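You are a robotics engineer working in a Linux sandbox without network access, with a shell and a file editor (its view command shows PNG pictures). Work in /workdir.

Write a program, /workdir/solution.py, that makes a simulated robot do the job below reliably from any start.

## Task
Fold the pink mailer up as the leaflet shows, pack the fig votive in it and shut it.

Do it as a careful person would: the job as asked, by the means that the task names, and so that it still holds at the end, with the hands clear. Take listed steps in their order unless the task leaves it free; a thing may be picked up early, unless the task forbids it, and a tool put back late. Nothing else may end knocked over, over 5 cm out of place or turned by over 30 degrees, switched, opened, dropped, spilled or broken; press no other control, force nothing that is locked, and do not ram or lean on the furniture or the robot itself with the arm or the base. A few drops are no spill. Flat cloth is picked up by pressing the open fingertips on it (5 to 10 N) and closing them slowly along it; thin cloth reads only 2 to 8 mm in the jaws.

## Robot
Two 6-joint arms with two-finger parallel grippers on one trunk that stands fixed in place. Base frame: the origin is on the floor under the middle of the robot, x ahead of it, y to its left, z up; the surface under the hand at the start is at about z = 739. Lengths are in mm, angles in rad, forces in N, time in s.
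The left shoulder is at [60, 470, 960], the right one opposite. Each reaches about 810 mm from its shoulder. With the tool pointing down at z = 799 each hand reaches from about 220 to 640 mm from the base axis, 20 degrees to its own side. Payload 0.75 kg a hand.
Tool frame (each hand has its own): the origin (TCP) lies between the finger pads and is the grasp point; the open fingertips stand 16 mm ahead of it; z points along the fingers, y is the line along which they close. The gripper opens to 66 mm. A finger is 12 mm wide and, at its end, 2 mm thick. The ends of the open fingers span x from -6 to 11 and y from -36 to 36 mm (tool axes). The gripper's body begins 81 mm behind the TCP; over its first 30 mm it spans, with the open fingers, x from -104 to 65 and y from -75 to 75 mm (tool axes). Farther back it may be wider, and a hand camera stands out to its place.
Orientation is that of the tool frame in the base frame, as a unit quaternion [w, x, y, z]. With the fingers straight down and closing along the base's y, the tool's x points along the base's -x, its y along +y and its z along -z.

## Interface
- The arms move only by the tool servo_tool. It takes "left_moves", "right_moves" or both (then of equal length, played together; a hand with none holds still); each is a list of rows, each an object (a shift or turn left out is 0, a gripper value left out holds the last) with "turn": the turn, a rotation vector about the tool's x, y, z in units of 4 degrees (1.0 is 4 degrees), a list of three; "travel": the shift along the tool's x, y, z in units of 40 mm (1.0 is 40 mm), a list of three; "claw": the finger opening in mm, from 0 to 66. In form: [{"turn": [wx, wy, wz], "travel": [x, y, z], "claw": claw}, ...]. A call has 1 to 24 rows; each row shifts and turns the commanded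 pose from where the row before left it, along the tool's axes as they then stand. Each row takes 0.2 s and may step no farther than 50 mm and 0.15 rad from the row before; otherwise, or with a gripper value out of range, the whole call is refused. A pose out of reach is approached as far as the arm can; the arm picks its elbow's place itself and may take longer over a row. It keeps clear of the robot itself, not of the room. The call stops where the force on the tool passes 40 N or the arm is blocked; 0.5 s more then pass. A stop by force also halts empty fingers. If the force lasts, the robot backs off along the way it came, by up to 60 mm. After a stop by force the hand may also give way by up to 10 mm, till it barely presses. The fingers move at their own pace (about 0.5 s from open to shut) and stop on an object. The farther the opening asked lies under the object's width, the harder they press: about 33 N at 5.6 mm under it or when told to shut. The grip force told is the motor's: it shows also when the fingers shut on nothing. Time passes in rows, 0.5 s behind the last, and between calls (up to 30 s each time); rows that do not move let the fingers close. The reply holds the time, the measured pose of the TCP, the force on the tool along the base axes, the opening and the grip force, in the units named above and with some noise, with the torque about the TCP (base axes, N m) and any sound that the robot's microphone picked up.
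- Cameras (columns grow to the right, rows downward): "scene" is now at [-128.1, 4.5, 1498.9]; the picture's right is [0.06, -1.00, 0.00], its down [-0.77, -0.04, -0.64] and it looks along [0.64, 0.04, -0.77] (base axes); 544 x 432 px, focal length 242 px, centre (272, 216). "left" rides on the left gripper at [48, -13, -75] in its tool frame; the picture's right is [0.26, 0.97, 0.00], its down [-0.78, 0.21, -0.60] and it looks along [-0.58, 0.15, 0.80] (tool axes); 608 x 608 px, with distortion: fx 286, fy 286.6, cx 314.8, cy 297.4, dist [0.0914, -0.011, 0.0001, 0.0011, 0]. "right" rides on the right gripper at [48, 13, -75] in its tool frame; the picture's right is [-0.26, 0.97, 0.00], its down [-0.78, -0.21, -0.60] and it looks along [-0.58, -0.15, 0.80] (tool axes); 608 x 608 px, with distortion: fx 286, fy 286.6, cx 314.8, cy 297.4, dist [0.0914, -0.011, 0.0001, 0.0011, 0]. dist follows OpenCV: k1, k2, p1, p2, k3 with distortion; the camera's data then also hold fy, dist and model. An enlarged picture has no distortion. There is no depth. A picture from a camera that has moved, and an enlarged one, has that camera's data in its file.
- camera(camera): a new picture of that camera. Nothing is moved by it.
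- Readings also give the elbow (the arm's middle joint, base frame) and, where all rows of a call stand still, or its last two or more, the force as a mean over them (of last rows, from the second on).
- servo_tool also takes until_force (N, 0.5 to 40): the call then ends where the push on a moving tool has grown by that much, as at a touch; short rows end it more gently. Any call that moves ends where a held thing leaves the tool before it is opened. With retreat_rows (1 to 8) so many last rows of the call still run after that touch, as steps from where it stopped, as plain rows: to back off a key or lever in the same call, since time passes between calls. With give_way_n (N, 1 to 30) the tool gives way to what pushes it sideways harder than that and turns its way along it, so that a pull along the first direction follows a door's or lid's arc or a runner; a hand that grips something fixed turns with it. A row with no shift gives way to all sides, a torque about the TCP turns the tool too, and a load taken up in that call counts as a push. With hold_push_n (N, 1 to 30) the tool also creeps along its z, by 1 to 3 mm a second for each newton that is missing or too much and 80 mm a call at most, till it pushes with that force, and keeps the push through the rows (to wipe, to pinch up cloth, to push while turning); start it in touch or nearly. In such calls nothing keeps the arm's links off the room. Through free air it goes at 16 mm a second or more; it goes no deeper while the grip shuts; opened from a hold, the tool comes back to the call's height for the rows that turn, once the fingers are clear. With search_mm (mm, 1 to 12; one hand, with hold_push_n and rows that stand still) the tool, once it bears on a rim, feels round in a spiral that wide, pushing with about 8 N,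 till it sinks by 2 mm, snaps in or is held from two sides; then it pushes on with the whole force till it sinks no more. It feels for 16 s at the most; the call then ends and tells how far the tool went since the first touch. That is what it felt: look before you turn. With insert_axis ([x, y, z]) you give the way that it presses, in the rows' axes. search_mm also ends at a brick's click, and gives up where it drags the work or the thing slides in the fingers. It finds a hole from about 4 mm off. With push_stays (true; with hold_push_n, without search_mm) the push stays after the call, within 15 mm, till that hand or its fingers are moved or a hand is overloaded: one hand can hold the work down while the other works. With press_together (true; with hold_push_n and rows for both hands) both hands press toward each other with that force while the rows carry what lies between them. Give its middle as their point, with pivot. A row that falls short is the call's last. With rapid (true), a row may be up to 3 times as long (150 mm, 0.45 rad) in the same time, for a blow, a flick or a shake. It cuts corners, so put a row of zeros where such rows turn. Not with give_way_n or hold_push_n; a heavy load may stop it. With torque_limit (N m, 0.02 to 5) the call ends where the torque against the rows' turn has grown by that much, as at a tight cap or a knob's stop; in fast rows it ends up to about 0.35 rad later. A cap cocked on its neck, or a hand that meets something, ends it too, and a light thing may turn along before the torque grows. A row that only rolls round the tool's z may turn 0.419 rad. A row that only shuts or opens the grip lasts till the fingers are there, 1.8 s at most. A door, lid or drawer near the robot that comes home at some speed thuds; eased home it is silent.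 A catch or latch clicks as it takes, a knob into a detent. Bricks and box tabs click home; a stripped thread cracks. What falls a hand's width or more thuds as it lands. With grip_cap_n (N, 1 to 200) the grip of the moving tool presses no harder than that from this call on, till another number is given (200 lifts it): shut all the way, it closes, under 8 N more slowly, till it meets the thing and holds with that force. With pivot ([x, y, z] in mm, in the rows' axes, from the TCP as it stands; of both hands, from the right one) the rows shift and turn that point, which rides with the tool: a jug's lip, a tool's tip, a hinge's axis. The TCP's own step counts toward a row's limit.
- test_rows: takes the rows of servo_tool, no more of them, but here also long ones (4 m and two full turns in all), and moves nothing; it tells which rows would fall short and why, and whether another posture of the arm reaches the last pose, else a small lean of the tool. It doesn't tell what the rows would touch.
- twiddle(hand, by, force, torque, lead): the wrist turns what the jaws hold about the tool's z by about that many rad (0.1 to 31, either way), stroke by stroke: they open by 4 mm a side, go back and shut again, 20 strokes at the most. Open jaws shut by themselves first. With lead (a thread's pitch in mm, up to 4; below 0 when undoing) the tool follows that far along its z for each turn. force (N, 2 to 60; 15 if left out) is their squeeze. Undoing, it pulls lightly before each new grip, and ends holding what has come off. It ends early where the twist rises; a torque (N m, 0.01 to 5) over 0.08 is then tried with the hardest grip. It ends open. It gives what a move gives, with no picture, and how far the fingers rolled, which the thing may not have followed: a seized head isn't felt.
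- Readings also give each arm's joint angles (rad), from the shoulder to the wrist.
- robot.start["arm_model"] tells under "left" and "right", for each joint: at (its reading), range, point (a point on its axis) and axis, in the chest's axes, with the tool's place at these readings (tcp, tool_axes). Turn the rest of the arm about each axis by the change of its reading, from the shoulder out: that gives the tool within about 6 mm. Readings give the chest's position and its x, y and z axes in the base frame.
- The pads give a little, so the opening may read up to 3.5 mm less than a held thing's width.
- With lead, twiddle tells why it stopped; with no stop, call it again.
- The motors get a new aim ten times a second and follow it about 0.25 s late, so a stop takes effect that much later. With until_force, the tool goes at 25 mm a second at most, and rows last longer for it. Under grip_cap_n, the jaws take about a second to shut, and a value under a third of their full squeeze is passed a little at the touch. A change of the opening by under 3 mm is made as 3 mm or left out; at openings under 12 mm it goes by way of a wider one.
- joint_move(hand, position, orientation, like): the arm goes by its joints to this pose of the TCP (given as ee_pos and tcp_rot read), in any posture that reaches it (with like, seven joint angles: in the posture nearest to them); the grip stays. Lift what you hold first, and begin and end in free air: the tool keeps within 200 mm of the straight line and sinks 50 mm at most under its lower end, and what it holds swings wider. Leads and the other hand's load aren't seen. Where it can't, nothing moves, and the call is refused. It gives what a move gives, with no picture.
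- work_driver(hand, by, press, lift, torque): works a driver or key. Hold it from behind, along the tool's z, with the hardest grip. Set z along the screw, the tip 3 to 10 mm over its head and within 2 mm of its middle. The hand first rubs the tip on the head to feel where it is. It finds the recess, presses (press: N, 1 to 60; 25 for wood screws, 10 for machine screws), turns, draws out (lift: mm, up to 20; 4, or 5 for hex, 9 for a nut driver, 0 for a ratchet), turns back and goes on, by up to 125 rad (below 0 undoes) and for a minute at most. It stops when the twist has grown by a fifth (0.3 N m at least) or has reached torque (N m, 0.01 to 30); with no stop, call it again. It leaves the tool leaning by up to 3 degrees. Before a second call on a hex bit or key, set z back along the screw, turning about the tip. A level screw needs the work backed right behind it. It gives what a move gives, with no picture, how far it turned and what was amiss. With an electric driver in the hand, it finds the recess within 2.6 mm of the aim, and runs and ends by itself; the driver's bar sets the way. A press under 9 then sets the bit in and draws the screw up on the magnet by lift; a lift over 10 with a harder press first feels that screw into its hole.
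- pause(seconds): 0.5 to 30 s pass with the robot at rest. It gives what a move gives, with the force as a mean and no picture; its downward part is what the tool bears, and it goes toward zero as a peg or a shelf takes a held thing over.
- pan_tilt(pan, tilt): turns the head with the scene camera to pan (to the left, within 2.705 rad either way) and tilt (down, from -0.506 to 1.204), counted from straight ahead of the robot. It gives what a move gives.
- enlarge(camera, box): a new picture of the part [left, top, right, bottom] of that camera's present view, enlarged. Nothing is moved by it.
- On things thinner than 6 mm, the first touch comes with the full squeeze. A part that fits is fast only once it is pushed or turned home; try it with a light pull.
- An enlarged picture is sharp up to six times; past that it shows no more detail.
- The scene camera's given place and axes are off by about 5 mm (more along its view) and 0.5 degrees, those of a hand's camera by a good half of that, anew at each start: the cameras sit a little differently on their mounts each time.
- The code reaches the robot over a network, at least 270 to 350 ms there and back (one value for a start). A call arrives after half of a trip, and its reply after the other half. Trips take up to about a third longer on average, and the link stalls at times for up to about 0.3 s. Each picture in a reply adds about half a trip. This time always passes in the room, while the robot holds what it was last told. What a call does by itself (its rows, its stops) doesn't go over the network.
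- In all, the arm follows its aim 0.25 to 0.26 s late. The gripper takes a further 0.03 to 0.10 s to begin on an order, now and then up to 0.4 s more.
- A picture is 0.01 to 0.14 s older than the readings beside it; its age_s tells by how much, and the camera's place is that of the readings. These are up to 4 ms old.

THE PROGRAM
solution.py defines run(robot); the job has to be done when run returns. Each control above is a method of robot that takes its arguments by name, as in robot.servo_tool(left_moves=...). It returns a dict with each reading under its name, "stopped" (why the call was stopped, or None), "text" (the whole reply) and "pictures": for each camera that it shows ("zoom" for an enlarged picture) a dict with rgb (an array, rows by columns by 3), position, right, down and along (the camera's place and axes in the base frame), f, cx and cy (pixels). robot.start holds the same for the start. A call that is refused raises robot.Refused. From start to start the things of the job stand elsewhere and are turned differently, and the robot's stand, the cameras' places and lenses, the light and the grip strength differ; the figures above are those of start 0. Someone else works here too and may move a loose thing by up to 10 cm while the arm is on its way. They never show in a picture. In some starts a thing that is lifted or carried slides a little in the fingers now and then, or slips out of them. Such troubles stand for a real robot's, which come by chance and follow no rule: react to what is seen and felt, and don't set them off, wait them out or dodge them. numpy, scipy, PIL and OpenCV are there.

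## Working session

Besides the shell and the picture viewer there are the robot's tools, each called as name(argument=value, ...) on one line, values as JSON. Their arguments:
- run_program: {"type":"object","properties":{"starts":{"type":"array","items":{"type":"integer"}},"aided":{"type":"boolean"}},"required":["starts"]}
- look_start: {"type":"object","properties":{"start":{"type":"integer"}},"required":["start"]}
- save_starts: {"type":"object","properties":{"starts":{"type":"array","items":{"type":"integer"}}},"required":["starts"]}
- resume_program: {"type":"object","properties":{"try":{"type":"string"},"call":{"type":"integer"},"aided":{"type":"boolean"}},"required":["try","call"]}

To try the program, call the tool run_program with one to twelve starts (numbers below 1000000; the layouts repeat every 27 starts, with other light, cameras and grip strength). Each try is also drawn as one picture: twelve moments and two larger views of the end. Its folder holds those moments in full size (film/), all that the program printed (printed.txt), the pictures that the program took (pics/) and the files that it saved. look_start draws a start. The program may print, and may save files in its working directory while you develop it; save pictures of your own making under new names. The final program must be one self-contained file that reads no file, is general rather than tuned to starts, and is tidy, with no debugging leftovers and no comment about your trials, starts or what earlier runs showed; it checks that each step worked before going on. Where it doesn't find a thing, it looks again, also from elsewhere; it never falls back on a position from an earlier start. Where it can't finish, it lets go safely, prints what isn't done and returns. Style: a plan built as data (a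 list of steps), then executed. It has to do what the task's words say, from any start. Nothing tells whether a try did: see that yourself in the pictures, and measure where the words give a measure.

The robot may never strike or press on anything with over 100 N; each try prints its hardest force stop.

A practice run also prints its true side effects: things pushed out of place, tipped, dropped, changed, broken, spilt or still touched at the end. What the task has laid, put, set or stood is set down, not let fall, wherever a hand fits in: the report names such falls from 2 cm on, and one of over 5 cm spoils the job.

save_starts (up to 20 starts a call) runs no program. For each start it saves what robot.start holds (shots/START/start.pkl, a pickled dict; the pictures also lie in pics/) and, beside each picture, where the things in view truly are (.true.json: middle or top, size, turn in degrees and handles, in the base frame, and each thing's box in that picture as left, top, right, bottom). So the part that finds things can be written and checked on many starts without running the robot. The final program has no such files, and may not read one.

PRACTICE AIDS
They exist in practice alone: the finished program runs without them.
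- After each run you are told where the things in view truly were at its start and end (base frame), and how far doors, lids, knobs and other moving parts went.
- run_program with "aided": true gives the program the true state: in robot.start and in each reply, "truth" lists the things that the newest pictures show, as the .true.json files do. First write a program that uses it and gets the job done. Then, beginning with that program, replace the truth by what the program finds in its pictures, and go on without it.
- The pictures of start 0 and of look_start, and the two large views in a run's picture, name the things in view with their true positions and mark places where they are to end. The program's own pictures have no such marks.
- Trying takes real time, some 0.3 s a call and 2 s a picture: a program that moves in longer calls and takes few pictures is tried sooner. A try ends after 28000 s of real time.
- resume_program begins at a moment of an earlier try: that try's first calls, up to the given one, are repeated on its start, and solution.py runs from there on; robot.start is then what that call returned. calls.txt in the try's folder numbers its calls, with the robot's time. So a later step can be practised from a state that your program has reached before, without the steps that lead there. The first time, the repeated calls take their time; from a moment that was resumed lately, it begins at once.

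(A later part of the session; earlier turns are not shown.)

```bash
cd /workdir; cat src/d_setup.py src/e_steps.py src/f_sides.py
```

```text
# ---------------------------------------------------------------- finding the blank and gauging the arms by it

BLANK_MIDDLE = np.array([0, 57, 0])
# From where a hand's camera is shown the blank: the hand's bearing, tilt and roll.
VANTAGES = [(0, 18, 45), (-70, 34, -45), (0, 18, -90), (0, 40, -45), (-80, 36, 45), (0, 40, 90), (0, 40, -135),
            (0, 40, 135), (-45, 18, -90), (-90, 18, 90), (-135, 18, 0)]
# How far off the joints' zeros, the arm's stand and the camera's mount may be.
ARM_DOUBT = np.array([1, 1, 1, 2, 3, 3, 12, 12, 12, 1, 1, 1, 3, 3, 3, 0.3, 0.3, 0.3])


def pink_patch(view):
    """The middle of the largest light pink patch on the table, if it is large enough to be the blank."""
    red, green, _ = view.rgb.transpose(2, 0, 1)
    count, labels, stats, middles = cv2.connectedComponentsWithStats(np.uint8((view.pink > 0.5) & (green > 0.45 * red)))
    largest = 1 + stats[1:, cv2.CC_STAT_AREA].argmax() if count > 1 else 0
    return view.on_level(middles[largest], TABLE) if largest and stats[largest, cv2.CC_STAT_AREA] > 1000 else None


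def find_blank(job):
    """Finds the flat blank with the head's camera, and takes it as the measure of where that camera stands."""
    for name in SIGN:
        job.park(name)
    for pan, tilt in [(0.05, 0.9), (0.5, 0.8), (-0.5, 0.8), (0.05, 0.9)]:
        job.turn_head(pan, tilt)
        middle = pink_patch(job.overview)
        if middle is None:
            continue
        view = job.close_up([middle], 300)
        box = max((search_place(view, pose(middle) @ turn(Z, yaw) @ pose(-BLANK_MIDDLE), job.angles, 70, 15)
                   for yaw in range(0, 360, 30)), key=lambda box: evidence(match(view, box, job.angles, 9)[2]))
        box = fit_mailer(view, box, job.angles, [20, 20, 8, 0.7, 0.7, 5], {}, (16, 8, 5, 3))[0]
        view = job.close_up(moved(box, job.outlines()), 15)
        box = fit_mailer(view, box, job.angles, [20, 20, 8, 0.7, 0.7, 5], {})[0]
        if share_seen(view, box, job.angles)[1] > 0.7:
            job.first_place = job.box = level(box, box[2, 3])
            job.correction = job.box @ inv(box) @ job.correction
            job.overview.camera = job.box @ inv(box) @ job.overview.camera
            return
    raise Failed('the flat mailer is not in sight')


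def gauge_arm(job, name, enough=14):
    """Finds how the arm truly stands and bends, from what its camera sees of the blank in many postures."""
    arm, sights = job.rig.arms[name], []
    target = moved(job.box, 10 * V) - 30 * SIGN[name] * V
    hand = Hand(job, name, pose([max(target[0], 400), *target[1:]], spun(-Z * np.pi / 2)))
    x = np.zeros(len(ARM_DOUBT))

    def believe(x):
        arm.offsets, arm.mount = np.radians(x[:6]), arm.told_mount @ shifted(x[12:])
        arm.stand = job.box @ shifted(x[6:12]) @ inv(job.box)

    def misses(x):
        believe(x)
        return np.concatenate([((view.pixels(points, arm.camera(q)) - pixels) * sides).sum(1)
                               for view, q, points, pixels, sides in sights])

    for bearing, tilt, roll in VANTAGES:
        far, near = (Aim(turn(Z, bearing) @ turn(V, tilt) @ turn(Z, roll - bearing) @ hand_at(distance * Z, -Z, -U) @ turn(V, 10), 66)
                     for distance in (185, 80))
        if len(sights) >= enough or hand.margin([far.pose, near.pose]) < 0.05 or not hand.swing(far, near):
            continue
        for aim in (near, far):
            view = job.hand_view(name)
            box = search_place(view, job.box, job.angles, 45, 8) if len(sights) < 4 else job.box
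            box = fit_mailer(view, box, job.angles, [20, 20, 20, 4, 4, 4], {}, (24, 16, 10, 6, 4, 3))[0]
            count, share = share_seen(view, box, job.angles)
            if count > 60 and share > 0.7:
                edges, pixels = found_edges(view, box, job.angles, 2)
                sights.append((view, arm.q, edge_places(edges, job.box, job.angles), pixels, edges.sides))
                for scale in (10, 3, 0.6):
                    x = adjust(misses, x, ARM_DOUBT, scale)
                believe(x)
                arm.aim = arm.aim._replace(pose=arm.tip(arm.wanted))
            hand.glide(aim)
    job.park(name)
    job.confirm_place()
    miss = np.median(abs(misses(x))) if len(sights) >= 8 else np.inf
    say(job, f'{len(sights)} {miss:.2f} {x.round(1).tolist()}')
    if miss > 0.9:
        raise Failed(f'the {name} camera did not see the blank well enough')


def settle_frame(job):
    """Shifts all that was measured so that it lies where the arms reckon it to be."""
    middle = job.box[:3, 3]
    shift = pose(middle - np.mean([moved(arm.stand, middle) for arm in job.rig.arms.values()], axis=0))
    job.box, job.first_place, job.correction = shift @ job.box, shift @ job.first_place, shift @ job.correction
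    job.overview.camera = shift @ job.overview.camera
    for arm in job.rig.arms.values():
        arm.stand = shift @ arm.stand
        arm.aim = arm.aim._replace(pose=shift @ arm.aim.pose)
# ---------------------------------------------------------------- front and back wall

FRONT_CREASE, BACK_CREASE, LID_CREASE = (PANELS[name].point for name in ('front wall', 'back wall', 'lid'))


def on_front_wall(u, height, angle=90, lean=0, camera=U):
    """The pose that pinches the front wall from above, leaning by `lean` to the right."""
    point = FRONT_CREASE + [u, 0, height]
    return turn(-U, angle - 90, FRONT_CREASE) @ turn(V, lean, point) @ hand_at(point, -Z, camera)


def lift_front_wall(job):
    """One fingertip pins the floor at the crease while the other hooks the wall's edge and the hand rolls inward."""
    hand = job.hand('left')
    u = hand.easiest([40, 25, -25, -40], lambda u: [pose(-30 * V) @ on_front_wall(u, 0), on_front_wall(u, 0, 140)])

    def span_of(tilt, gap, height=3.5):
        pivot = np.array([u, 3 - WALL_V, height])
        return turn(-U, tilt, pivot) @ hand_at(pivot, -Z, U, [0, -gap / 2, 0])

    def pinning(tilt, gap, claw, press=16):
        return Aim(span_of(tilt, gap), claw, -press * Z, -gap / 2 * V)

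    def stroke(gap):
        hand.move(*[pinning(tilt, gap, 0) for tilt in span(0, 48, 6)], bend=2.5)
        job.rig.wait(4)
        hand.move(pinning(36, gap, 0, 12), rest=0)
        hand.move(pinning(36, 66, 66, 7), step=3)
        hand.move(*[pinning(tilt, 66, 66, 7) for tilt in span(30, 0, 6)], bend=4)

    hand.reach(span_of(-2, 66, 10), 66, then=[span_of(50, 57)], within=1)
    hand.move(Aim(span_of(-2, 66, 4.5)), pinning(-2, 66, 66), step=3)
    hand.jaws(0, rows=4, grip_cap_n=10)
    hand.move(*[pinning(tilt, 60, 0) for tilt in (-1.6, -1.2, -0.5)], rest=0)
    stroke(57)
    hand.move(pinning(0, 66, 66), pinning(0, 52, 0), step=3, rest=3)
    stroke(52)
    for gap in (44, 36, 28, 20, 12, 4):
        hand.move(pinning(2, gap, gap - 3 if gap > 5 else 0, 13), step=2, grip_cap_n=20 if gap > 30 else 200)
    hand.move(*[pinning(tilt, 4, 0, 5) for tilt in [*span(5, 42, 8), *span(34, 0, 8)]], bend=4)
    hand.move(pinning(0, 40, 40, 5), step=4)
    job.angles['front wall'] = 68
    hand.leave()
    job.look('front wall')


def set_front_wall(job, bend=143, seconds=50):
    """Holds the wall over-bent until it stays upright."""
    hand, start = job.hand('left'), job.angles['front wall']
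    u = hand.easiest([40, 25, -25, -40], lambda u: [on_front_wall(u, 20, angle) for angle in (start, 90, bend)])

    def bent(angle):
        return Aim(on_front_wall(u, 20, angle), 0, -6 * Z, NONE, -U * crease_moment(angle) * min(1, (angle - start) / 40))

    hand.reach(on_front_wall(u, 20, start), 30, then=[bent(bend).pose])
    hand.jaws(0, grip_cap_n=200)
    hand.move(*[bent(angle) for angle in span(start, bend, 8)], bend=4)
    job.rig.wait(seconds)
    hand.move(*[Aim(on_front_wall(u, 20, angle)) for angle in span(bend - 10, 90, 10)], bend=5)
    hand.jaws(30)
    job.angles['front wall'] = 88
    hand.leave()
    job.look('front wall')


def heeled(part):
    """The blank with its right side lifted, by this part of the full way."""
    return pose(4 * part * Z) @ turn(-V, 25 * part, -137 * U)


def heel_blank(job):
    """The left hand lifts the blank's right side by the front wall and turns its lid toward the right hand."""
    holder = job.hand('left', 'right')
    goal = pose([365, *job.box[1:3, 3]], spun(Z * np.radians(-106)))

    def way(grip):
        up = [heeled(part) @ grip for part in span(0, 1, 0.25)]
        return up + [between(np.eye(4), inv(job.box) @ goal, part) @ up[-1] for part in span(0.1, 1, 0.15)]

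    grips = [on_front_wall(u, 18, 87, lean, -U) for u in (-22, 22) for lean in (-14, -7, 0)]
    job.grip = holder.easiest(grips, lambda grip: way(grip) + [inv(job.box) @ goal @ grip])
    holder.reach(job.grip, 30, then=way(job.grip))
    holder.jaws(0, grip_cap_n=200)
    holder.glide(*map(Aim, way(job.grip)), step=8, bend=3, within=2)
    job.box = goal
    say(job, 'heeled', snap=1)


def raise_back_wall(job, bend=144, lid_back=55, seconds=50):
    """The right hand takes the lid and carries it forward, which bends the back wall up and the lid back."""
    holder, hand = job.hand('left', 'right'), job.hand('right')
    in_jaws = hand_at([47, 190, CARD / 2], [-cos(5), 0, -sin(5)], -V)

    def carrying(wall, lid, heel=0):
        floor = heeled(heel) @ turn(U, -2 * heel, FRONT_CREASE)
        T = floor @ job.place('lid', back_wall=wall, lid=lid) @ in_jaws
        hinge = moved(floor @ job.place('back wall', back_wall=wall), LID_CREASE)
        along, across = np.array([[0, cos(wall), sin(wall)], [0, -sin(wall), cos(wall)]]) @ floor[:3, :3].T
        sideways = (crease_moment(wall) - crease_moment(lid)) / 0.059
        force = sideways * across - np.interp(wall, [0, 20, 90, 140], [0, 3, 3, 1]) * along
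        return Aim(T, 0, force, moved(inv(T), hinge), crease_moment(lid) * U)

    way = [(0, 0, 1), (15, 10, 0.95), (30, 10, 0.6), (45, 8, 0.25), (60, 5, 0), (75, 0, 0), (90, 0, 0)]
    way += [(wall, -lid_back * (wall - 90) / (bend - 90), 0) for wall in span(100, bend, 12)]
    aims = [carrying(*angles) for angles in way]
    hand.reach(aims[0].pose, 60, back=115, then=[aim.pose for aim in aims], within=3)
    say(job, 'there', snap=1)
    hand.jaws(0, grip_cap_n=200)
    say(job, 'taken')
    for aim, (wall, lid, heel) in zip(aims[1:], way[1:]):
        hold = heeled(heel) @ turn(U, np.interp(wall, [90, 125], [0, 16]), FRONT_CREASE) @ job.grip
        together((hand, [aim]), (holder, [Aim(hold, 0, -0.7 * aim.force[1] * V - 3 * Z * (heel == 0))]), step=8, bend=4)
        say(job, f'wall {wall:.0f} lid {lid:.0f}')
    say(job, 'bent', snap=1)
    job.rig.wait(seconds)
    say(job, 'held')
    rest = [Aim(job.place('lid', back_wall=wall, lid=lid) @ in_jaws) for wall, lid in [(115, -0.8 * lid_back), (90, -0.55 * lid_back)]]
    together((hand, rest), (holder, [Aim(turn(U, out, FRONT_CREASE) @ job.grip) for out in (14, -5)]), step=8, bend=4)
    hand.jaws(50)
    say(job, 'free', snap=1)
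    job.angles.update({'back wall': 88, 'lid': -0.55 * lid_back})
    hand.leave(110)
    holder.jaws(30)
    job.look('back wall', 'lid')


def square_up(job):
    """The left hand sets the blank where both hands reach all of it."""
    job.park('right')
    holder = job.hand('left', 'right')
    grip = holder.aimed()
    shift = inv(job.box) @ job.work_place()
    holder.jaws(0)
    holder.glide(*[Aim(pose(4 * Z) @ between(np.eye(4), shift, part) @ grip) for part in (0, 0.5, 1)], Aim(shift @ grip),
                 step=8, bend=3)
    holder.jaws(30)
    holder.leave()
    job.box = job.box @ shift
    job.look()
# ---------------------------------------------------------------- ears and side walls

# A fingertip's way from behind an ear until the ear is over-bent: its place, the hand's lean, nod, roll and opening.
EAR_WAYS = {
    'front': [(116, -84, 27, 25, 0, 0, 0), (125, -68, 28, 25, 0, 0, 0), (122, -46, 29, 25, 0, 0, 0),
              (109, -30, 29, 22, -3, 0, 0), (90, -22, 30, 18, -7, 0, 0), (73, -24, 30, 15, -10, 0, 0),
              (63, -30, 29, 15, -10, 0, 0), (55, -38, 29, 15, -10, 0, 0)],
    'back': [(119, 86, 26, 30, 0, 30, 50), (125, 65, 28, 30, 0, 30, 50), (120, 45, 30, 30, 0, 30, 50),
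             (108, 31, 31, 21, 6, 30, 40), (94, 25, 32, 12, 12, 30, 24), (73, 26, 32, 5, 17, 30, 14),
             (61, 35, 31, 5, 20, 30, 14), (53, 46, 30, 5, 20, 30, 14)],
}


def fingertip(u, v, z, lean, nod, roll, gap):
    """One fingertip at a point; the hand leans to the right, nods toward the front, and is rolled."""
    point = np.array([u, v, z], float)
    return Aim(turn(U, nod, point) @ turn(V, lean, point) @ turn(Z, roll, point) @ hand_at(point, -Z, -U, [0, gap / 2, 0]), gap)


def hold_front(job, name, lean=25):
    """A hand pinches the front wall on its own side and bears down on it."""
    holder = job.hand(name)
    job.grip = on_front_wall(45, 30, 88, lean, -U)
    holder.reach(on_front_wall(45, 30, job.angles['front wall'], lean, -U), 24, back=70)
    holder.jaws(0, grip_cap_n=200)
    holder.move(Aim(job.grip, 0, -6 * Z))
    job.angles['front wall'] = 88
    say(job, 'holds')


def beside(point, tilt, finger=0, nod=0):
    """The pose that closes across the side wall, tilted outward, with the point `finger` mm out from between the tips."""
    along = [-sin(tilt) * cos(nod), sin(nod), -cos(tilt) * cos(nod)]
    return hand_at(np.array(point, float), along, -V, [0, -finger, 0])


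SIDE_CREASE = PANELS['right outer wall'].point
SIDE_GRIP = beside([EAR_U, 31, 29], 3, nod=22)


def hold_ear(job, name):
    """A hand pinches the back ear on its own side and presses it to the floor, which draws the back wall upright."""
    holder, start = job.hand(name), job.angles['back wall']

    def grip(wall):
        return turn(U, wall - 90, BACK_CREASE) @ SIDE_GRIP

    holder.reach(grip(start), 34, back=60, then=[grip(93)])
    holder.jaws(0, grip_cap_n=20)
    holder.move(*[Aim(grip(wall), 0, -3 * Z) for wall in span(start, 91, 5)], bend=3, rest=0)
    holder.move(Aim(grip(92), 0, -6 * Z), rest=3, grip_cap_n=200)
    say(job, 'down')
    job.grip = turn(U, -4, BACK_CREASE) @ holder.tip()
    holder.move(Aim(job.grip, 0, -4 * Z, moved(inv(job.grip), BACK_CREASE + EAR_U * U)), bend=2)
    job.angles['back wall'] = 88
    say(job, 'holds')


def hold_side(job, name):
    """A hand pinches the locked side wall on its own side and bears down on it."""
    holder = job.hand(name)
    job.grip = SIDE_GRIP
    holder.reach(job.grip, 30, back=60)
    holder.jaws(0, grip_cap_n=200)
    holder.move(Aim(job.grip, 0, -6 * Z))
    say(job, 'holds')


def let_go(job, name):
    holder = job.hand(name)
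    holder.move(Aim(holder.aimed(), 24), rest=2)
    holder.leave(70)
    job.park(name)
    job.look()


def fold_ear(job, side, wall, seconds=3):
    """A fingertip pushes the ear round until it lies nearly flat on its wall; it springs back to a right angle."""
    hand = job.hand(side)
    aims = [fingertip(*place) for place in EAR_WAYS[wall]]
    hand.reach(aims[0].pose, aims[0].claw, back=70, then=[aim.pose for aim in aims], within=3)
    hand.move(*aims[1:], step=8, bend=4)
    job.rig.wait(seconds)
    say(job, 'held')
    hand.move(*aims[-2:2:-1], step=6, bend=4)
    hand.leave(70)
    job.angles[f'{side} {wall} ear'] = 88
    job.look(f'{side} {wall} ear')


def raise_outer_wall(job, side, v=-25):
    """The holder heels the blank so that a finger gets under the side flap, which the finger then lifts."""
    holder, hand = job.hand(OTHER[side]), job.hand(side)

    def lifting(angle):
        point = SIDE_CREASE + [104 * cos(angle) + 2 * sin(angle), v, 104 * sin(angle) + 4 * cos(angle)]
        return beside(point, np.interp(angle, [0, 90], [60, 25]), 33)

    arc = [lifting(angle) for angle in span(0, 96, 8)]
    holder.move(Aim(turn(V, 6, SIDE_CREASE) @ job.grip), step=4, bend=2)
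    hand.reach(pose(36 * U + 2 * Z) @ arc[0], 66, back=50, then=arc)
    hand.glide(Aim(arc[0]), step=8)
    say(job, 'under')
    together((hand, [Aim(arc[2])]), (holder, [Aim(job.grip, 0, -6 * Z)]), step=4, bend=2)
    hand.move(*map(Aim, arc[3:]), step=10, bend=4)
    say(job, 'up')
    hand.move(*map(Aim, arc[-2:3:-1]), step=10, bend=4)
    hand.glide(Aim(pose(45 * U) @ arc[4]))
    job.angles[f'{side} outer wall'] = 46
    job.look(f'{side} outer wall')


# The inner fingertip's way that folds the inner wall over and down: its u and z, the hand's tilt, nod and opening.
INNER_WALL_WAY = [(178, 42, 45, 0, 30), (160, 68, 42, 0, 36), (135, 88, 38, 0, 44), (108, 99, 34, 0, 52),
                  (86, 102, 30, 0, 60), (66, 96, 30, 0, 60), (51, 82, 30, 2, 60), (45, 63, 28, 5, 58),
                  (46, 45, 20, 8, 50), (51, 30, 12, 11, 42), (56, 17, 5, 13, 35), (61, 12, 0, 14, 29)]


def lock_inner_wall(job, side, v=-8):
    """One finger folds the inner wall over the ears while the other backs the outer wall; a squeeze clicks it home."""
    hand, clicks = job.hand(side), job.rig.clicks

    def squeezing(z, tilt=0, press=0):
        return Aim(beside([89.5, v, z], tilt, 4.5, 14), 0, -press * Z)

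    aims = [Aim(beside([u, v, z], tilt, -gap / 2, nod), gap) for u, z, tilt, nod, gap in INNER_WALL_WAY]
    hand.reach(pose(20 * U) @ aims[0].pose, aims[0].claw, back=40, then=[aim.pose for aim in aims], within=3)
    hand.move(*aims, step=8, bend=4)
    say(job, 'over')
    for _ in range(4):
        hand.move(squeezing(12), step=3, rest=4, grip_cap_n=200)
        say(job, 'squeezed')
        if hand.arm.gap > 11:
            hand.move(squeezing(12, 10), squeezing(12), bend=2)
            say(job, 'rocked')
        hand.jaws(0, grip_cap_n=7)
        hand.move(squeezing(7, press=8), step=1.5, rest=2)
        say(job, 'slid')
        if job.rig.clicks > clicks:
            break
        hand.move(Aim(beside([90.5, v, 14], 0, 10, 14), 20), step=3)
    else:
        raise Failed(f'the {side} inner wall did not click')
    hand.move(Aim(squeezing(10).pose, 26), step=3, rest=2)
    say(job, 'open')
    hand.leave(80)
    job.angles.update({f'{side} {panel}': 90 for panel in ('outer wall', 'wall top', 'inner wall')})
    job.look(f'{side} inner wall')
```

```bash
cd /workdir; cat src/g_votive.py src/h_lid.py src/p_plan.py; cat dev/build.py dev/harness.py
```

```text
# ---------------------------------------------------------------- the votive

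VOTIVE_RADIUS, VOTIVE_HEIGHT = 26, 35
# Balls (middle and radius) that cover the open right hand, in the tip's frame.
HAND_BALLS = np.array([(0, s * y, z, r) for s in (-1, 1) for y, z, r in
                       [(36, -5, 8), (41, -25, 14), (47, -50, 21), (55, -75, 26), (58, -106, 28), (20, -106, 28)]]
                      + [(54, 13, -102, 31), (-50, 0, -131, 32), (-92, 0, -131, 32), (0, 0, -140, 45), (0, 0, -190, 45)])


def on_votive(foot, bearing, lean):
    """The pose that takes a votive by its sides, with the hand leaning toward the bearing."""
    out = np.array([cos(bearing), sin(bearing), 0])
    return hand_at(foot + 25 * Z, -sin(lean) * out - cos(lean) * Z, out, [0, 0, -10])


def votive_grasp(job):
    """The bearing and lean with which the right hand reaches the votive, most upright and clear of what stands near."""
    arm = job.rig.arms['right']
    toward = arm.links.points[1] - job.votive
    rim = np.array([(VOTIVE_RADIUS * cos(a), VOTIVE_RADIUS * sin(a), VOTIVE_HEIGHT) for a in range(0, 360, 15)])
    near = np.vstack([moved(job.box, job.outlines()), *[foot + rim for foot in job.other_votives]])

    def merit(grasp):
        T = on_votive(job.votive, *grasp)
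        way = [backed(T, 90), backed(T, 45), T, pose(40 * Z) @ backed(T, 20)]
        gap = min((norm(moved(T, HAND_BALLS[:, :3])[:, None] - near, axis=2).T - HAND_BALLS[:, 3]).min() for T in way)
        return min(gap, 14) - 0.4 * grasp[1] + 100 * min(arm.route(way)[0], 0.16)

    bearing = np.degrees(np.arctan2(toward[1], toward[0]))
    return max([(bearing + swerve, lean) for swerve in (0, -15, 15, 30, 45) for lean in range(24, 56, 4)], key=merit)


def take_votive(job):
    hand = Hand(job.rig, 'right', np.eye(4))
    job.park('right')
    bearing, job.lean = votive_grasp(job)
    print(bearing, job.lean)
    T = on_votive(job.votive, bearing, job.lean)
    lifted = pose(40 * Z) @ backed(T, 20)
    hand.reach(T, 66, back=90, then=[lifted], within=1.5)
    say(job, 'there')
    hand.jaws(0, rows=6, grip_cap_n=25)
    print(hand.arm.gap, hand.arm.grip)
    hand.glide(Aim(pose(15 * Z) @ T), Aim(lifted), step=10)
    print(hand.arm.gap, hand.arm.grip)


def put_votive(job):
    """Carries the votive round the lid and over the wall, and sets it on the floor of the box."""
    hand, start = job.hand('right'), job.hand('right').aimed()
    tip = max(job.lean - 36, 0)

    def way(choice):
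        foot = np.array([choice[0], 10, CARD])
        T = on_votive(foot + VOTIVE_RADIUS * sin(tip) * Z, choice[1], job.lean)
        T = turn(T[:3, 1], -tip, foot) @ T
        above = pose(85 * Z - 18 * V) @ T
        u, v, z = start[:3, 3]
        corners = [(max(u, 215), v - 30, z + 25), (215, min(v, 120), 100), (170, -5, 105), above[:3, 3]]
        carried = [pose(corner, between(start, above, part)[:3, :3]) for corner, part in zip(corners, (0.1, 0.35, 0.7, 1))]
        return carried + [pose(35 * Z - 6 * V) @ T, T]

    poses = way(hand.easiest([(u, bearing) for u in (0, 12, 24) for bearing in (-90, -80, -70)], way))
    hand.glide(*map(Aim, poses[:-1]), step=14, bend=4, within=2)
    say(job, 'above')
    hand.glide(Aim(pose(6 * Z) @ poses[-1]), step=6, within=1.5)
    hand.move(Aim(poses[-1], None, -3 * Z), step=1.5, rest=2)
    say(job, 'down', snap=1)
    hand.move(Aim(poses[-1], 66), rest=3)
    hand.glide(Aim(poses[-2]), Aim(poses[-3]), step=10)
    job.park('right')
    job.look()
# ---------------------------------------------------------------- the lid

TUCK_CREASE = PANELS['tuck flap'].point
ON_TUCK = hand_at([50, TUCK_V + 30, CARD / 2], [-cos(20), -sin(20), 0], V)
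# A fingertip's way from behind a wing until it is over-bent: its u and z on the flat lid, the hand's lean and nod.
WING_WAY = [(114, -18, 45, 0), (114, 2, 45, 2), (107, 22, 48, 10), (93, 36, 52, 17), (77, 40, 56, 22),
            (60, 35, 60, 26), (48, 24, 62, 28), (43, 14, 62, 28)]


def holding_tuck(job, **angles):
    return job.place('tuck flap', **angles) @ ON_TUCK


def bend_tuck(job, name, lid, tuck):
    """Brings the lid and the tuck flap to these angles, by the flap, and bears down a little while the lid is upright."""
    hand = job.hand(name)
    grip = inv(job.place('tuck flap')) @ hand.tip()

    def bearing(lid, tuck):
        T = job.place('tuck flap', lid=lid, tuck_flap=tuck) @ grip
        crease = moved(inv(T) @ job.place('lid', lid=lid), TUCK_CREASE + 50 * U)
        return Aim(T, 0, -np.interp(lid, [0, 30], [3, 0]) * Z, crease)

    first = np.array([job.angles['lid'], job.angles['tuck flap']])
    steps = [first + ([lid, tuck] - first) * part for part in span(0, 1, 8 / abs([lid, tuck] - first).max())[1:]]
    hand.move(*[bearing(*angles) for angles in steps], step=8, bend=4)
    job.angles.update({'lid': lid, 'tuck flap': tuck})


def take_tuck(job, name, grip, *later):
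    """Pinches the tuck flap from the side; `later` are angles of lid and flap that the hand must be able to reach."""
    hand = job.hand(name)
    hand.reach(grip @ pose(3 * V), 26, back=60, then=[holding_tuck(job, lid=lid, tuck_flap=tuck) for lid, tuck in later], within=2)
    hand.move(Aim(grip, 0), rest=3, grip_cap_n=200)
    say(job, 'holds')


def leave_tuck(job, name):
    """Opens, and goes off over the flap's free edge and to the side."""
    hand = job.hand(name)
    clear = hand.tip() @ pose(5 * V)
    hand.move(Aim(clear, 30), rest=3)
    hand.glide(Aim(clear @ pose([25, 0, -12])), Aim(clear @ pose([35, 0, -70])), step=10)


def crease_tuck(job, bend=142, seconds=8):
    """The left hand pinches the tuck flap from the side and rolls it well past a right angle."""
    take_tuck(job, 'left', holding_tuck(job), (-18, 70), (-18, bend))
    bend_tuck(job, 'left', -18, bend)
    say(job, 'bent')
    job.rig.wait(seconds)
    bend_tuck(job, 'left', -18, 66)
    job.look()


def fold_wing(job, side, seconds=4):
    """A fingertip pushes the wing round until it lies nearly flat on the lid, which the other hand holds."""
    hand, lid = job.hand(side), job.place('lid')

    def pushing(u, z, lean, nod):
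        along = [-sin(lean) * cos(nod), -cos(lean) * cos(nod), -sin(nod)]
        return Aim(lid @ hand_at([u, LID_V + 62, z], along, -V), 0)

    aims = [pushing(*place) for place in WING_WAY]
    hand.reach(aims[0].pose, 0, back=60, then=[aim.pose for aim in aims], within=3)
    hand.move(*aims[1:], step=8, bend=4)
    say(job, 'pushed')
    job.rig.wait(seconds)
    hand.move(*aims[-2:2:-1], step=6, bend=4)
    hand.leave(60)
    job.angles[f'{side} lid wing'] = 92
    say(job, 'left', snap=1)


def pass_tuck(job):
    """The right hand takes the tuck flap over from the left hand."""
    job.look()
    take_tuck(job, 'right', job.hand('left').tip(), (45, 66))
    leave_tuck(job, 'left')
    job.look()


def draw_lid(job):
    """Bends the lid forward until its wings are in the box; it springs back to about upright."""
    job.park('left')
    job.look()
    bend_tuck(job, 'right', 15, 70)
    job.look()
    bend_tuck(job, 'right', 46, 70)
    say(job, 'drawn')
    job.rig.wait(3)
    job.look()
    bend_tuck(job, 'right', 16, 70)
    say(job, 'back')
    leave_tuck(job, 'right')
    say(job, 'left')
    job.park('right')
    job.look()


def on_corner(job, lid, tuck, gap=None, roll=0, u=28, leg=28, steep=26):
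    """One fingertip on the lid and the other on the tuck flap, astride their crease; `roll` lifts the second one off."""
    on_lid = TUCK_CREASE + [u, -leg, -CARD / 2]
    across = moved(turn(U, tuck, TUCK_CREASE), TUCK_CREASE + [u, leg, -CARD / 2]) - on_lid
    out, gap = np.cross(unit(across), U), gap or norm(across)
    T = pose(unit(across) * gap / 2) @ hand_at(on_lid, -cos(steep) * U - sin(steep) * out, out, [-4.8, 0, 0])
    return Aim(job.place('lid', lid=lid) @ turn(U, -roll, on_lid) @ T, gap)


def tuck_in(job, tuck=118):
    """The left hand squeezes the tuck flap inward, carries the lid down until the flap is behind the front wall, and presses it home."""
    hand, lid, first = job.hand('left'), job.angles['lid'], job.angles['tuck flap']
    wide = on_corner(job, lid - 4, first - 8, 62)
    hand.reach(wide.pose, wide.claw, back=60, then=[on_corner(job, angle, tuck).pose for angle in (lid, 45, 68)], within=2)
    say(job, 'astride')
    hand.move(*[on_corner(job, lid + 3, angle) for angle in span(first - 8, 90, 8)], step=4, bend=3)
    say(job, 'half')
    hand.move(*[on_corner(job, lid + 3, angle) for angle in span(97, tuck, 8)], step=4, bend=3)
    say(job, 'squeezed', snap=1)
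    for angle in span(lid, 69, 12)[1:]:
        hand.move(*[on_corner(job, a, tuck) for a in (angle - 6, angle)], step=6, bend=3)
        say(job, 'lower')
    say(job, 'in', snap=1)
    hand.move(on_corner(job, 69, tuck, 44, 22), on_corner(job, 69, tuck, 56, 48), step=4, bend=4)
    say(job, 'off')
    for angle in (76, 83, 90, 93):
        hand.move(on_corner(job, angle, tuck, 56, 48 + angle - 69)._replace(force=-3 * Z * (angle > 85)), step=3, bend=3)
        say(job, 'press')
    say(job, 'home', snap=1)
    hand.glide(Aim(pose(40 * Z) @ hand.aimed()), step=4)
    job.look()
    job.rig.wait(20)
    job.look()
PLAN = [
    ('find the blank', find_blank),
    ('gauge the left arm', gauge_arm, 'left'),
    ('gauge the right arm', gauge_arm, 'right'),
    ('lift the front wall', lift_front_wall),
    ('set the front wall', set_front_wall),
    ('heel the blank over', heel_blank),
    ('raise the back wall', raise_back_wall),
    ('square the blank up', square_up),
    ('hold with the left hand', hold_front, 'left'),
    ('fold the right back ear', fold_ear, 'right', 'back'),
    ('fold the right front ear', fold_ear, 'right', 'front'),
    ('let go with the left hand', let_go, 'left'),
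    ('hold with the right hand', hold_front, 'right'),
    ('fold the left back ear', fold_ear, 'left', 'back'),
    ('fold the left front ear', fold_ear, 'left', 'front'),
    ('raise the left outer wall', raise_outer_wall, 'left'),
    ('let go with the right hand', let_go, 'right'),
    ('hold with the left hand', hold_front, 'left', 16),
    ('hold the right back ear', hold_ear, 'right'),
    ('let go with the left hand', let_go, 'left'),
    ('lock the left inner wall', lock_inner_wall, 'left'),
    ('let go with the right hand', let_go, 'right'),
    ('hold the left wall', hold_side, 'left'),
    ('raise the right outer wall', raise_outer_wall, 'right'),
    ('lock the right inner wall', lock_inner_wall, 'right'),
    ('let go with the left hand', let_go, 'left'),
    ('take the votive', take_votive),
    ('put the votive in', put_votive),
    ('crease the tuck flap', crease_tuck),
    ('fold the right wing', fold_wing, 'right'),
    ('pass the tuck flap to the right hand', pass_tuck),
    ('fold the left wing', fold_wing, 'left'),
    ('draw the lid forward', draw_lid),
    ('tuck the lid in', tuck_in),
]
# build.py first last [try]  -> solution.py with the harness; with a try: resumes from its saved state
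import sys,glob,pickle,zlib,base64,py_compile,os
def source(extra=''):
    return '\n\n'.join(open(f).read() for f in sorted(glob.glob('/workdir/src/*.py')))+extra
def build(first=0,last=99,tr=None,truth=True,extra=''):
    state=None
    if tr:
        d=glob.glob('/workdir/runs/%s_*'%tr)[0];st=pickle.load(open(d+'/states.pkl','rb'))
        k=int(os.environ.get('AT',first));state=base64.b64encode(zlib.compress(pickle.dumps(st[k]))).decode();print('resume',os.path.basename(d),'call',st[k][0])
    return source()+'\n'+open('/workdir/dev/cal_s0.py').read()+'\nFIRST,LAST,TRUTH=%d,%d,%r\nSTATE=%r\n'%(first,last,truth,state)+open('/workdir/dev/harness.py').read()+extra
if __name__=='__main__':
    a=sys.argv[1:];x=os.environ.get('X')
    open('/workdir/solution.py','w').write(build(int(a[0]),int(a[1]),a[2] if a[2:] else None,os.environ.get('TRUTH','1')=='1','\n'+open('/workdir/dev/'+x).read() if x else ''))
    py_compile.compile('/workdir/solution.py',doraise=True)


# ================================================================ development harness
import time, pickle, io, base64, zlib, traceback, sys


class Rec:
    def __init__(s, robot):
        s.r = robot; s.log = []; s.last = dict(robot.start); s.Refused = robot.Refused; s.start = robot.start; s.n = 0; s.told = {}
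        s.log.append(('start', {}, s.slim(robot.start)))
    def slim(s, r):
        d = dict(r)
        d['pictures'] = {k: {**{a: b for a, b in p.items() if a != 'rgb'}, 'png': cv2.imencode('.png', p['rgb'][:, :, ::-1])[1]} for k, p in r.get('pictures', {}).items()}
        return d
    def __getattr__(s, n):
        def f(**k):
            try: r = getattr(s.r, n)(**k)
            except s.Refused as e: print('   [refused %s: %s]' % (n, e)); raise
            s.n += 1; s.log.append((n, k, s.slim(r))); s.last.update(r)
            if r['stopped']: print('   [%d stop: %s]' % (s.n, r['stopped'][11:75]))
            if r.get('heard') and not DRY: print('   [%d heard %s]' % (s.n, r['heard']))
            for m in re.findall(r'(\w+) hand out of reach[^(]*\(([^\n]*)', r['text']): print('   [%d %s short: %s]' % (s.n, m[0], m[1][-60:]))
            return r
        return f


def freeze(job):
    class P(pickle.Pickler):
        def persistent_id(s, o):
            if isinstance(o, Rec): return 'robot'
            if isinstance(o, np.ndarray) and o.size > 100000: return ('blank', o.shape)
            if isinstance(o, type) and globals().get(o.__name__) is o and o.__module__ == Job.__module__: return o.__name__
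    b = io.BytesIO(); P(b, 4).dump(job); return b.getvalue()


def thaw(data, rec):
    class Q(pickle.Unpickler):
        def persistent_load(s, n): return rec if n == 'robot' else np.zeros(n[1], np.float32) if isinstance(n, tuple) else globals()[n]
    return Q(io.BytesIO(data)).load()


SHORT = {'left': 'L', 'right': 'R', 'front': 'f', 'back': 'b', 'outer': 'o', 'inner': 'i', 'wall': '', 'ear': 'e', 'top': 't', 'lid': 'lid', 'wing': 'w', 'tuck': 'tuck', 'flap': ''}


def true_state(truth):
    T = {t['name']: t for t in truth or []}
    if 'pink mailer' not in T: return None, {}
    ang = {n[12:]: t['now'] for n, t in T.items() if n.startswith('pink mailer ') and 'now' in t}
    m = T['pink mailer']; B = pose([m['centre'][0], m['centre'][1], 741.], spun(Z * np.radians(m['yaw'])))
    return B, ang


def say(job, msg, snap=0, show=None):
    r = job.rig.robot
    if DRY: return
    if snap:
        c = r.start['pictures']['scene'] if not hasattr(job, 'scene0') else job.scene0
        d = moved(job.box, [0, 20, 50]) - c['position']; z = d @ c['along']
        u, v = c['cx'] + c['f'] * (d @ c['right']) / z, c['cy'] + c['f'] * (d @ c['down']) / z; w = 210 * c['f'] / z
        r.enlarge(camera='scene', box=[int(u - w), int(v - w * .8), int(u + w), int(v + w * .8)])
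    B, ang = true_state(r.last.get('truth')); s = ''
    if B is not None:
        m = [t for t in r.last['truth'] if t['name'] == 'pink mailer'][0]; d = inv(job.box) @ B
        s = 'box %d,%d,%d %d/%d ' % (*d[:2, 3].round(), m['centre'][2] - 742, round(np.degrees(spin_of(d[:3, :3])[2])), m['tilt'])
    old = r.told
    for t in r.last.get('truth') or []:
        if t['name'] == 'fig votive' and norm(np.array(t['centre']) - old.get('fig', t['centre'] + Z * 9)) > 1.5:
            s += 'fig %d,%d,%d/%d ' % (*moved(inv(job.box), t['centre']).round(), t['tilt']); old['fig'] = np.array(t['centre'])
    for n in PANELS:
        if n in ang and (abs(ang[n] - old.get(n, 0)) > 1.2 or (show == 'all' and abs(ang[n]) > 1)):
            s += ''.join(SHORT[w] for w in n.split()) + '=%.0f ' % ang[n]; old[n] = ang[n]
    r.told = old
    for h, a in job.rig.arms.items():
        T = inv(job.box) @ a.tip()
        if T[2, 3] < 200 and show != 'all':
            R = job.box[:3, :3].T; e = R @ (a.tip() - a.aim.pose)[:3, 3]; w = np.degrees(R @ spin_of(a.tip()[:3, :3] @ a.aim.pose[:3, :3].T))
            f = lambda x: ','.join('%d' % round(c) for c in x)
            s += '|%s %s e%s r%s F%s g%.0f ' % (h[0], f(T[:3, 3]), f(e), f(w), f(R @ a.force), a.gap)
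    print(msg, s)


def true_look(job, *panels, **kw):
    if DRY: return
    r = job.rig.robot
    say(job, 'look', snap=1, show='all')
    B, ang = true_state(r.last.get('truth'))
    if B is not None: job.box = B
    job.angles.update(ang)


def dev_run(robot):
    rec = Rec(robot); states = {}
    try:
        if STATE:
            rec.n, data = pickle.loads(zlib.decompress(base64.b64decode(STATE))); job = thaw(data, rec)
            if getattr(job, 'first_place', None) is None: job.first_place = pose([392, 53, 741.], spun(Z * np.radians(-45)))
        else:
            job = Job(rec)
            if DRY:
                job.first_place = job.box = true_state(robot.start['truth'])[0]
                for h in SIGN: job.park(h)
        robot.job = job
        if TRUTH and not hasattr(job, 'votive'):
            job.votive = np.array([[*t['centre'][:2], 750.] for t in robot.start['truth'] if t['name'] == 'fig votive'] + [[608, -151, 750.]])[0]
            job.other_votives = [job.votive + [-53, -67, 0], job.votive + [53, 67, 0]]
        for i, (name, action, *args) in list(enumerate(PLAN))[max(FIRST, 3 * DRY):LAST + 1]:
            states[i] = (rec.n, freeze(job)); robot.step = name
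            if not DRY: print('== %d %s (call %d, t=%.0f)' % (i, name, rec.n, rec.last['t']))
            t0 = time.process_time(); action(job, *args)
            if i == 0 and true_state(rec.last.get('truth'))[0] is not None:
                job.to_mine = job.box @ inv(true_state(rec.last['truth'])[0]); print('mine-true', (job.box - true_state(rec.last['truth'])[0])[:3, 3].round(1), np.degrees(spin_of(job.to_mine[:3, :3])).round(2), np.degrees(spin_of(job.correction[:3, :3])).round(2))
            if not DRY and time.process_time() - t0 > 8: print('cpu %.0f' % (time.process_time() - t0))
            states[i + 1] = (rec.n, freeze(job))
    except Failed as e: print('FAILED', e, [f'{f.name}:{f.lineno}' for f in traceback.extract_tb(sys.exc_info()[2])][1:-1])
    except Exception: traceback.print_exc(file=sys.stdout)
    finally:
        if not DRY: pickle.dump(rec.log, open('log.pkl', 'wb')); pickle.dump(states, open('states.pkl', 'wb'))


run = dev_run
DRY = False
if TRUTH: Job.look = true_look
```

```bash
cd /workdir; cat dev/dry2.py dev/col.py dev/v.py dev/thawk.py dev/sheet.py dev/k.py; ls runs | tail -20; ls shots/0
```

```text
# kinematic dry run with clearance checks: dry2.py first last starts...
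import sys,pickle,os,json
from build import build
a=sys.argv[1:];x=os.environ.get('X')
exec(build(0,int(a[1]),None,True,'\n'+open('/workdir/dev/'+x).read() if x else ''));DRY=True
exec(open('/workdir/dev/col.py').read())
W0=None
class Dry:
    class Refused(Exception): pass
    def __init__(s,n):
        s.start=pickle.load(open(f'/workdir/shots/{n}/start.pkl','rb'));s.K={h:Linkage(s.start,h) for h in SIGN}
        s.start['truth']=[t for c in('scene','left','right') for t in json.load(open(f'/workdir/shots/{n}/pics/000_{c}.true.json'))['things']]
        s.W=true_state(s.start['truth'])[0]
        s.q={h:np.array(s.start[h+'_joint angles'])[JOINTS] for h in s.K};s.T={h:tool_pose(s.start,h) for h in s.K};s.g={h:66 for h in s.K};s.t=0;s.n=0;s.step='';s.bad={};s.job=None;s.k=0
    def rep(s):
        r={'heard':'click','stopped':None,'text':'','pictures':{},'t':s.t};s.n+=1
        for h in s.K:
            T=s.K[h].forward(s.q[h]);x,y,z,w=Rotation.from_matrix(T[:3,:3]).as_quat()
            r.update({h+'_ee_pos':T[:3,3].tolist(),h+'_tcp_rot':[w,x,y,z],h+'_joint angles':np.insert(s.q[h],2,0).tolist(),h+'_wrist_force':[0,0,0],h+'_finger_gap':max(s.g[h],2),h+'_grasp_force':0})
        return r
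    def note(s,k,d):
        b=s.bad.setdefault(s.step,{});b[k]=min(b.get(k,1e9),d)
    def servo_tool(s,**k):
        n=max(len(k.get(h+'_moves',[])) for h in s.K)
        for i in range(n):
            for h in s.K:
                if h+'_moves' not in k: continue
                row=k[h+'_moves'][i];s.T[h]=s.T[h]@pose(np.array(row['travel'])*40,spun(np.array(row['turn'])*np.radians(4)));s.g[h]=row['claw']
                q,e=s.K[h].inverse(s.T[h],s.q[h])
                if abs(q-s.q[h]).max()>0.4: s.note(h[0]+' jump',-abs(q-s.q[h]).max()*100)
                if abs(q[4])<0.2: s.note(h[0]+' singular',abs(q[4])*100)
                if e>2: s.note(h[0]+' unreachable',-e)
                m=np.minimum(q-s.K[h].range[:,0],s.K[h].range[:,1]-q)
                if m.min()<.08: s.note(h[0]+' limit%d'%m.argmin(),m.min()*100)
                s.q[h]=q
                g=trunk_gap(s.T[h],h)
                if g<8: s.note(h[0]+' cmd trunk',g)
            S=np.outer([-130,-165,-200],Z);g=norm(moved(s.T['left'],S)[:,None]-moved(s.T['right'],S),axis=2).min()
            if g<160: s.note('wrists',g)
            s.t+=.2
        return s.rep()
    def joint_move(s,hand,position,orientation,like):
        q0,q1=s.q[hand],np.array(like)[JOINTS];arm=s.job.rig.arms[hand] if s.job else None
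        if os.environ.get('Q') and s.step and names.index(s.step)>=int(a[0]): print(s.step,hand,q0.round(1),q1.round(1))
        for p in span(0,1,.05):
            q=q0+(q1-q0)*p
            if arm and s.step:
                w=arm.wanted;arm.wanted=q;check(arm,'~');arm.wanted=w
                g=trunk_gap(s.K[hand].forward(q),hand)
                if g<8: s.note(hand[0]+' swing trunk',g)
        s.q[hand]=q1;s.T[hand]=s.K[hand].forward(q1);s.t+=3;return s.rep()
    def pause(s,seconds): s.t+=seconds;return s.rep()
    def __getattr__(s,n): return lambda **k:s.rep()
def scenery(W):
    pts=[(u,283+z*.35,z) for u in range(-200,121,15) for z in range(0,215,15)]
    out={'leaflet':np.array(pts,float),'votives':np.array([(u,v,z) for u in range(250,341,15) for v in range(-100,171,15) for z in (9,44)],float)}
    return {k:moved(W,v) for k,v in out.items()}
_order=Arm.order
def order(arm,aim,q=None):
    out=_order(arm,aim,q);D.k+=1
    if D.k%2==0: check(arm)
    return out
def check(arm,sw=''):
    d=D;job=d.job
    if job is not None and d.step and names.index(d.step)>=int(a[0]):
        H={h:(b.tip(b.wanted),max(b.aim.claw,3)) for h,b in job.rig.arms.items()}
        key=np.r_[H['left'][0][:3].ravel(),H['right'][0][:3].ravel()]
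        if abs(key-getattr(order,'key',0)).max()>.03:
            order.key=key
            for k,v in clear(H,job.box,job.angles,swing=sw and arm.hand):
                if 'fing' not in k or k[0]=='L' or os.environ.get('FING') or (sw and k[0]==arm.hand[0]): d.note(sw+k,v)
            for n,p in scenery(d.W).items():
                if n=='votives' and 'votive' in d.step: continue
                for k,v in hand_parts(arm.hand,H[arm.hand][1]).items():
                    g=sd(moved(H[arm.hand][0],v),p)
                    if g<12: d.note(sw+'%s %s/%s'%(arm.hand[0],k,n),g)
Arm.order=order
_init=Arm.__init__
def init(s,*k): _init(s,*k);s.lag[:]=0;s.lag_doubt[:]=0
Arm.__init__=init;Arm.learn=lambda s,b:None
PLAN=[('%d %s'%(i,p[0]),*p[1:]) for i,p in enumerate(PLAN)];names=[p[0] for p in PLAN]
for n in a[2:] or [0,1,2,5,7,8]:
    D=Dry(int(n));dev_run(D);print('start',n,D.W[:2,3],D.n,'calls',round(D.t),'s')
    for st,b in D.bad.items():
        if st and names.index(st)>=int(a[0]): print('   ',st+':','; '.join('%s %d'%kv for kv in b.items()))
# clearance checks between hands, card, table and trunk
from scipy.spatial import ConvexHull
def _box(x,y,z): return np.array([(a,b,c) for a in x for b in y for c in z],float)
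def hand_parts(hand,gap):
    P={};m=-SIGN[hand]
    for s in (-1,1):
        t=75;a=_box([-1.1,8.5],[gap/2,gap/2+2],[16]);b=_box([-1.1-.342*t,8.5+.226*t],[gap/2+.09*t,gap/2+2+.36*t],[16-t])
        P['fing%+d'%s]=np.vstack([a,b,_box([-20,20],[gap/2+5,gap/2+35],[-81]),_box([-20,20],[gap/2+35],[-58])])*[1,s,1]
    P['rail']=_box([-20,20],[-75,75],[-81,-100]);P['body']=_box([-30,30],[-35,35],[-95,-200])
    P['cam']=np.vstack([_box([35],[-36,10],[-86]),_box([65],[-36,10],[-64]),_box([50],[-36,10],[-108]),_box([80],[-36,10],[-86])])*[1,m,1]
    P['dummy']=np.vstack([_box([-63,-111],[-22,22],[-96,-134]),_box([-20],[-22,22],[-96,-134])])
    return {k:v-TIP[:3,3] for k,v in P.items()}
def surf(Vx,step=7):
    H=ConvexHull(Vx);out=[]
    for s in H.simplices:
        a,b,c=Vx[s];n=int(max(norm(a-b),norm(a-c),norm(b-c))/step)+1
        out+=[a+(b-a)*i/n+(c-a)*j/n for i in range(n+1) for j in range(n+1-i)]
    return np.unique(np.round(out,1),axis=0)
_pp={}
def panel_pts(n):
    if n not in _pp:
        o=PANELS[n].outline;_pp[n]=surf(np.vstack([o+[0,0,1.5],o-[0,0,1.5]]),5)
    return _pp[n]
def sd(Vx,pts):
    E=ConvexHull(Vx).equations;return (pts@E[:,:3].T+E[:,3]).max(1).min()
BALLS=np.array([[0,35,10,66],[0,-35,10,66],[6,39,-41,83],[6,-39,-41,83],[9,-34,-93,103],[-28,64,-38,54],[-28,-64,-38,54],[3,37,-15,74],[3,-37,-15,74],[4,-17,-111,62.]])
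def trunk_gap(T,h):
    W=moved(T,BALLS[:,:3]*[1,-SIGN[h],1]);return (np.hypot(np.maximum(W[:,0]-121,0),np.maximum(W[:,2]-801,0))-BALLS[:,3]).min()
def clear(hands,B,angles,lim=8,z0=741,swing=None):
    """hands: {hand:(tip pose in base,gap)}"""
    out=[];PL=folded(angles);H={h:{k:moved(T,v) for k,v in hand_parts(h,g).items()} for h,(T,g) in hands.items()}
    for h in H:
        g=trunk_gap(hands[h][0]@inv(TIP),h)
        if g<lim: out.append((h[0]+' trunk',g))
        for k,v in H[h].items():
            if k[0]!='f' and v[:,2].min()-z0<lim: out.append((h[0]+' %s/table'%k,v[:,2].min()-z0))
            for n in PANELS:
                p=moved(B@PL[n],panel_pts(n))
                if norm(p.mean(0)-v.mean(0))>200: continue
                d=sd(v,p)
                if d<(15 if swing==h else lim if k[0]!='f' else -2.5): out.append((h[0]+' %s/%s'%(k,n),d))
    if len(H)==2:
        for k,v in H['left'].items():
            p=None
            for j,w in H['right'].items():
                if norm(v.mean(0)-w.mean(0))>190: continue
                p=surf(v,10) if p is None else p;d=sd(w,p)
                if d<lim+7: out.append(('L%s/R%s'%(k,j),d))
    return out
# vision test helpers
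from build import build
import glob,pickle,time
exec(build(0,0,None,True));DRY=True
np.set_printoptions(suppress=True,linewidth=200,precision=2)
def load(tr,sub=''):
    d=glob.glob('/workdir/runs/%s'%(tr if '_' in tr else tr+'_*'))[0];L=pickle.load(open(d+'/log.pkl','rb'));last={};out=[]
    for i,(n,k,r) in enumerate(L):
        last.update(r)
        if n in('enlarge','camera'):
            p=dict(list(r['pictures'].values())[0]);p['rgb']=cv2.imdecode(p['png'],1)[:,:,::-1].copy()
            out.append(dict(i=i,n=n,k=k,pic=p,read=dict(last),truth=r.get('truth') or last.get('truth')))
    return L,out
def overlay(view,box,angles,z=2,win=2):
    im=cv2.resize(np.uint8(view.rgb[:,:,::-1]),None,fx=z,fy=z,interpolation=cv2.INTER_CUBIC)
    e,px,st=match(view,box,angles,win);P=view.pixels(edge_places(e,box,angles))
    for p,s in zip(P,st):
        c=(255,128,0) if np.isnan(s) else (0,200,0) if s>.25 else (0,0,255)
        if abs(p).max()<3000: cv2.circle(im,tuple(int(x) for x in ((p+.5)*z-.5)*16),18,c,-1,cv2.LINE_AA,4)
    return im
def tile(ims,cols,path='/workdir/pics/a.png',w=None):
    H=max(i.shape[0] for i in ims);W=max(i.shape[1] for i in ims)
    ims=[cv2.copyMakeBorder(i,0,H-i.shape[0],0,W-i.shape[1],0) for i in ims]
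    while len(ims)%cols: ims.append(ims[0]*0)
    im=np.vstack([np.hstack(ims[i:i+cols]) for i in range(0,len(ims),cols)])
    if w: im=cv2.resize(im,None,fx=w/im.shape[1],fy=w/im.shape[1],interpolation=cv2.INTER_AREA)
    cv2.imwrite(path,im)
# load a saved state locally: from thawk import *; job=state('054',27)
from build import build
import glob,pickle
exec(build(0,0,None,True));DRY=True
exec(open('/workdir/dev/col.py').read())
np.set_printoptions(suppress=True,linewidth=200,precision=2)
class Stop(Exception): pass
class Fake:
    Refused=Stop
    def __getattr__(s,n):
        def f(**k): print(n,{a:np.round(b,2) if isinstance(b,list) and not isinstance(b[0],dict) else '' for a,b in k.items()});raise Stop
        return f
def state(tr,k):
    d=glob.glob('/workdir/runs/%s_*'%tr)[0];return thaw(pickle.load(open(d+'/states.pkl','rb'))[k][1],Fake())
import cv2,numpy as np,glob,sys
d=sorted(glob.glob('/workdir/runs/*_start*'))[-1] if len(sys.argv)<2 or sys.argv[1]=='-' else glob.glob('/workdir/runs/%s_*'%sys.argv[1])[0]
f=[x for x in sorted(glob.glob(d+'/pics/*.png')) if '/000_' not in x]
if len(sys.argv)>2: f=eval('f[%s]'%sys.argv[2]) if ':' in sys.argv[2] else [f[int(i)] for i in sys.argv[2].split(',')]
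n=len(f);cols=min(n,3 if n<=6 else 4);w=min(608,1600//cols);h=int(w*.8);ims=[]
for x in f:
    im=cv2.imread(x);s=min(w/im.shape[1],h/im.shape[0]);im=cv2.resize(im,None,fx=s,fy=s,interpolation=cv2.INTER_AREA)
    t=np.zeros((h,w,3),np.uint8);t[:im.shape[0],:im.shape[1]]=im[:h,:w];cv2.putText(t,x.split('/')[-1][:-4],(3,16),0,.55,(0,255,0),2);ims.append(t)
while len(ims)%cols: ims.append(ims[0]*0)
cv2.imwrite('/workdir/pics/a.png',np.vstack([np.hstack(ims[i:i+cols]) for i in range(0,len(ims),cols)]))
# helpers for posture studies
from build import source
import pickle,json
exec(source());exec(open('/workdir/dev/col.py').read())
np.set_printoptions(suppress=True,linewidth=200,precision=2)
LAY={0:(392,53),1:(392,124),2:(322,124),5:(357,88),7:(357,159),8:(428,88)}
class R0:
    start=pickle.load(open('/workdir/shots/0/start.pkl','rb'))
def frame(x,y,yaw): return pose([x,y,741],spun(Z*np.radians(yaw)))
def follow(hand,poses):
    a=Arm(R0.start,hand)
    q=a.route(poses)[1]
    if q is None: return None
    out=[]
    for T in poses: q=a.joints_for(T,q);out.append(q)
    return np.array(out)
def brief(hand,poses):
    Q=follow(hand,poses)
    if Q is None: return 'unreachable'
    return 'q2 %.2f..%.2f el %.2f..%.2f q4 %.1f..%.1f q5 %.2f..%.2f q6 %.1f..%.1f trunk %d'%(*[f(Q[:,j]) for j in (1,2,3,4,5) for f in (min,max)],min(trunk_gap(T@inv(TIP),hand) for T in poses))
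job=Job(R0)
042_start0
043_start0
044_start0
045_start0
046_start0
047_start0
048_start0
049_start0
050_start0
051_start0
052_start0
053_start0
054_start0
055_start0
056_start0
057_start0
058_start0
058_start12
058_start2
058_start7
pics
start.pkl
```

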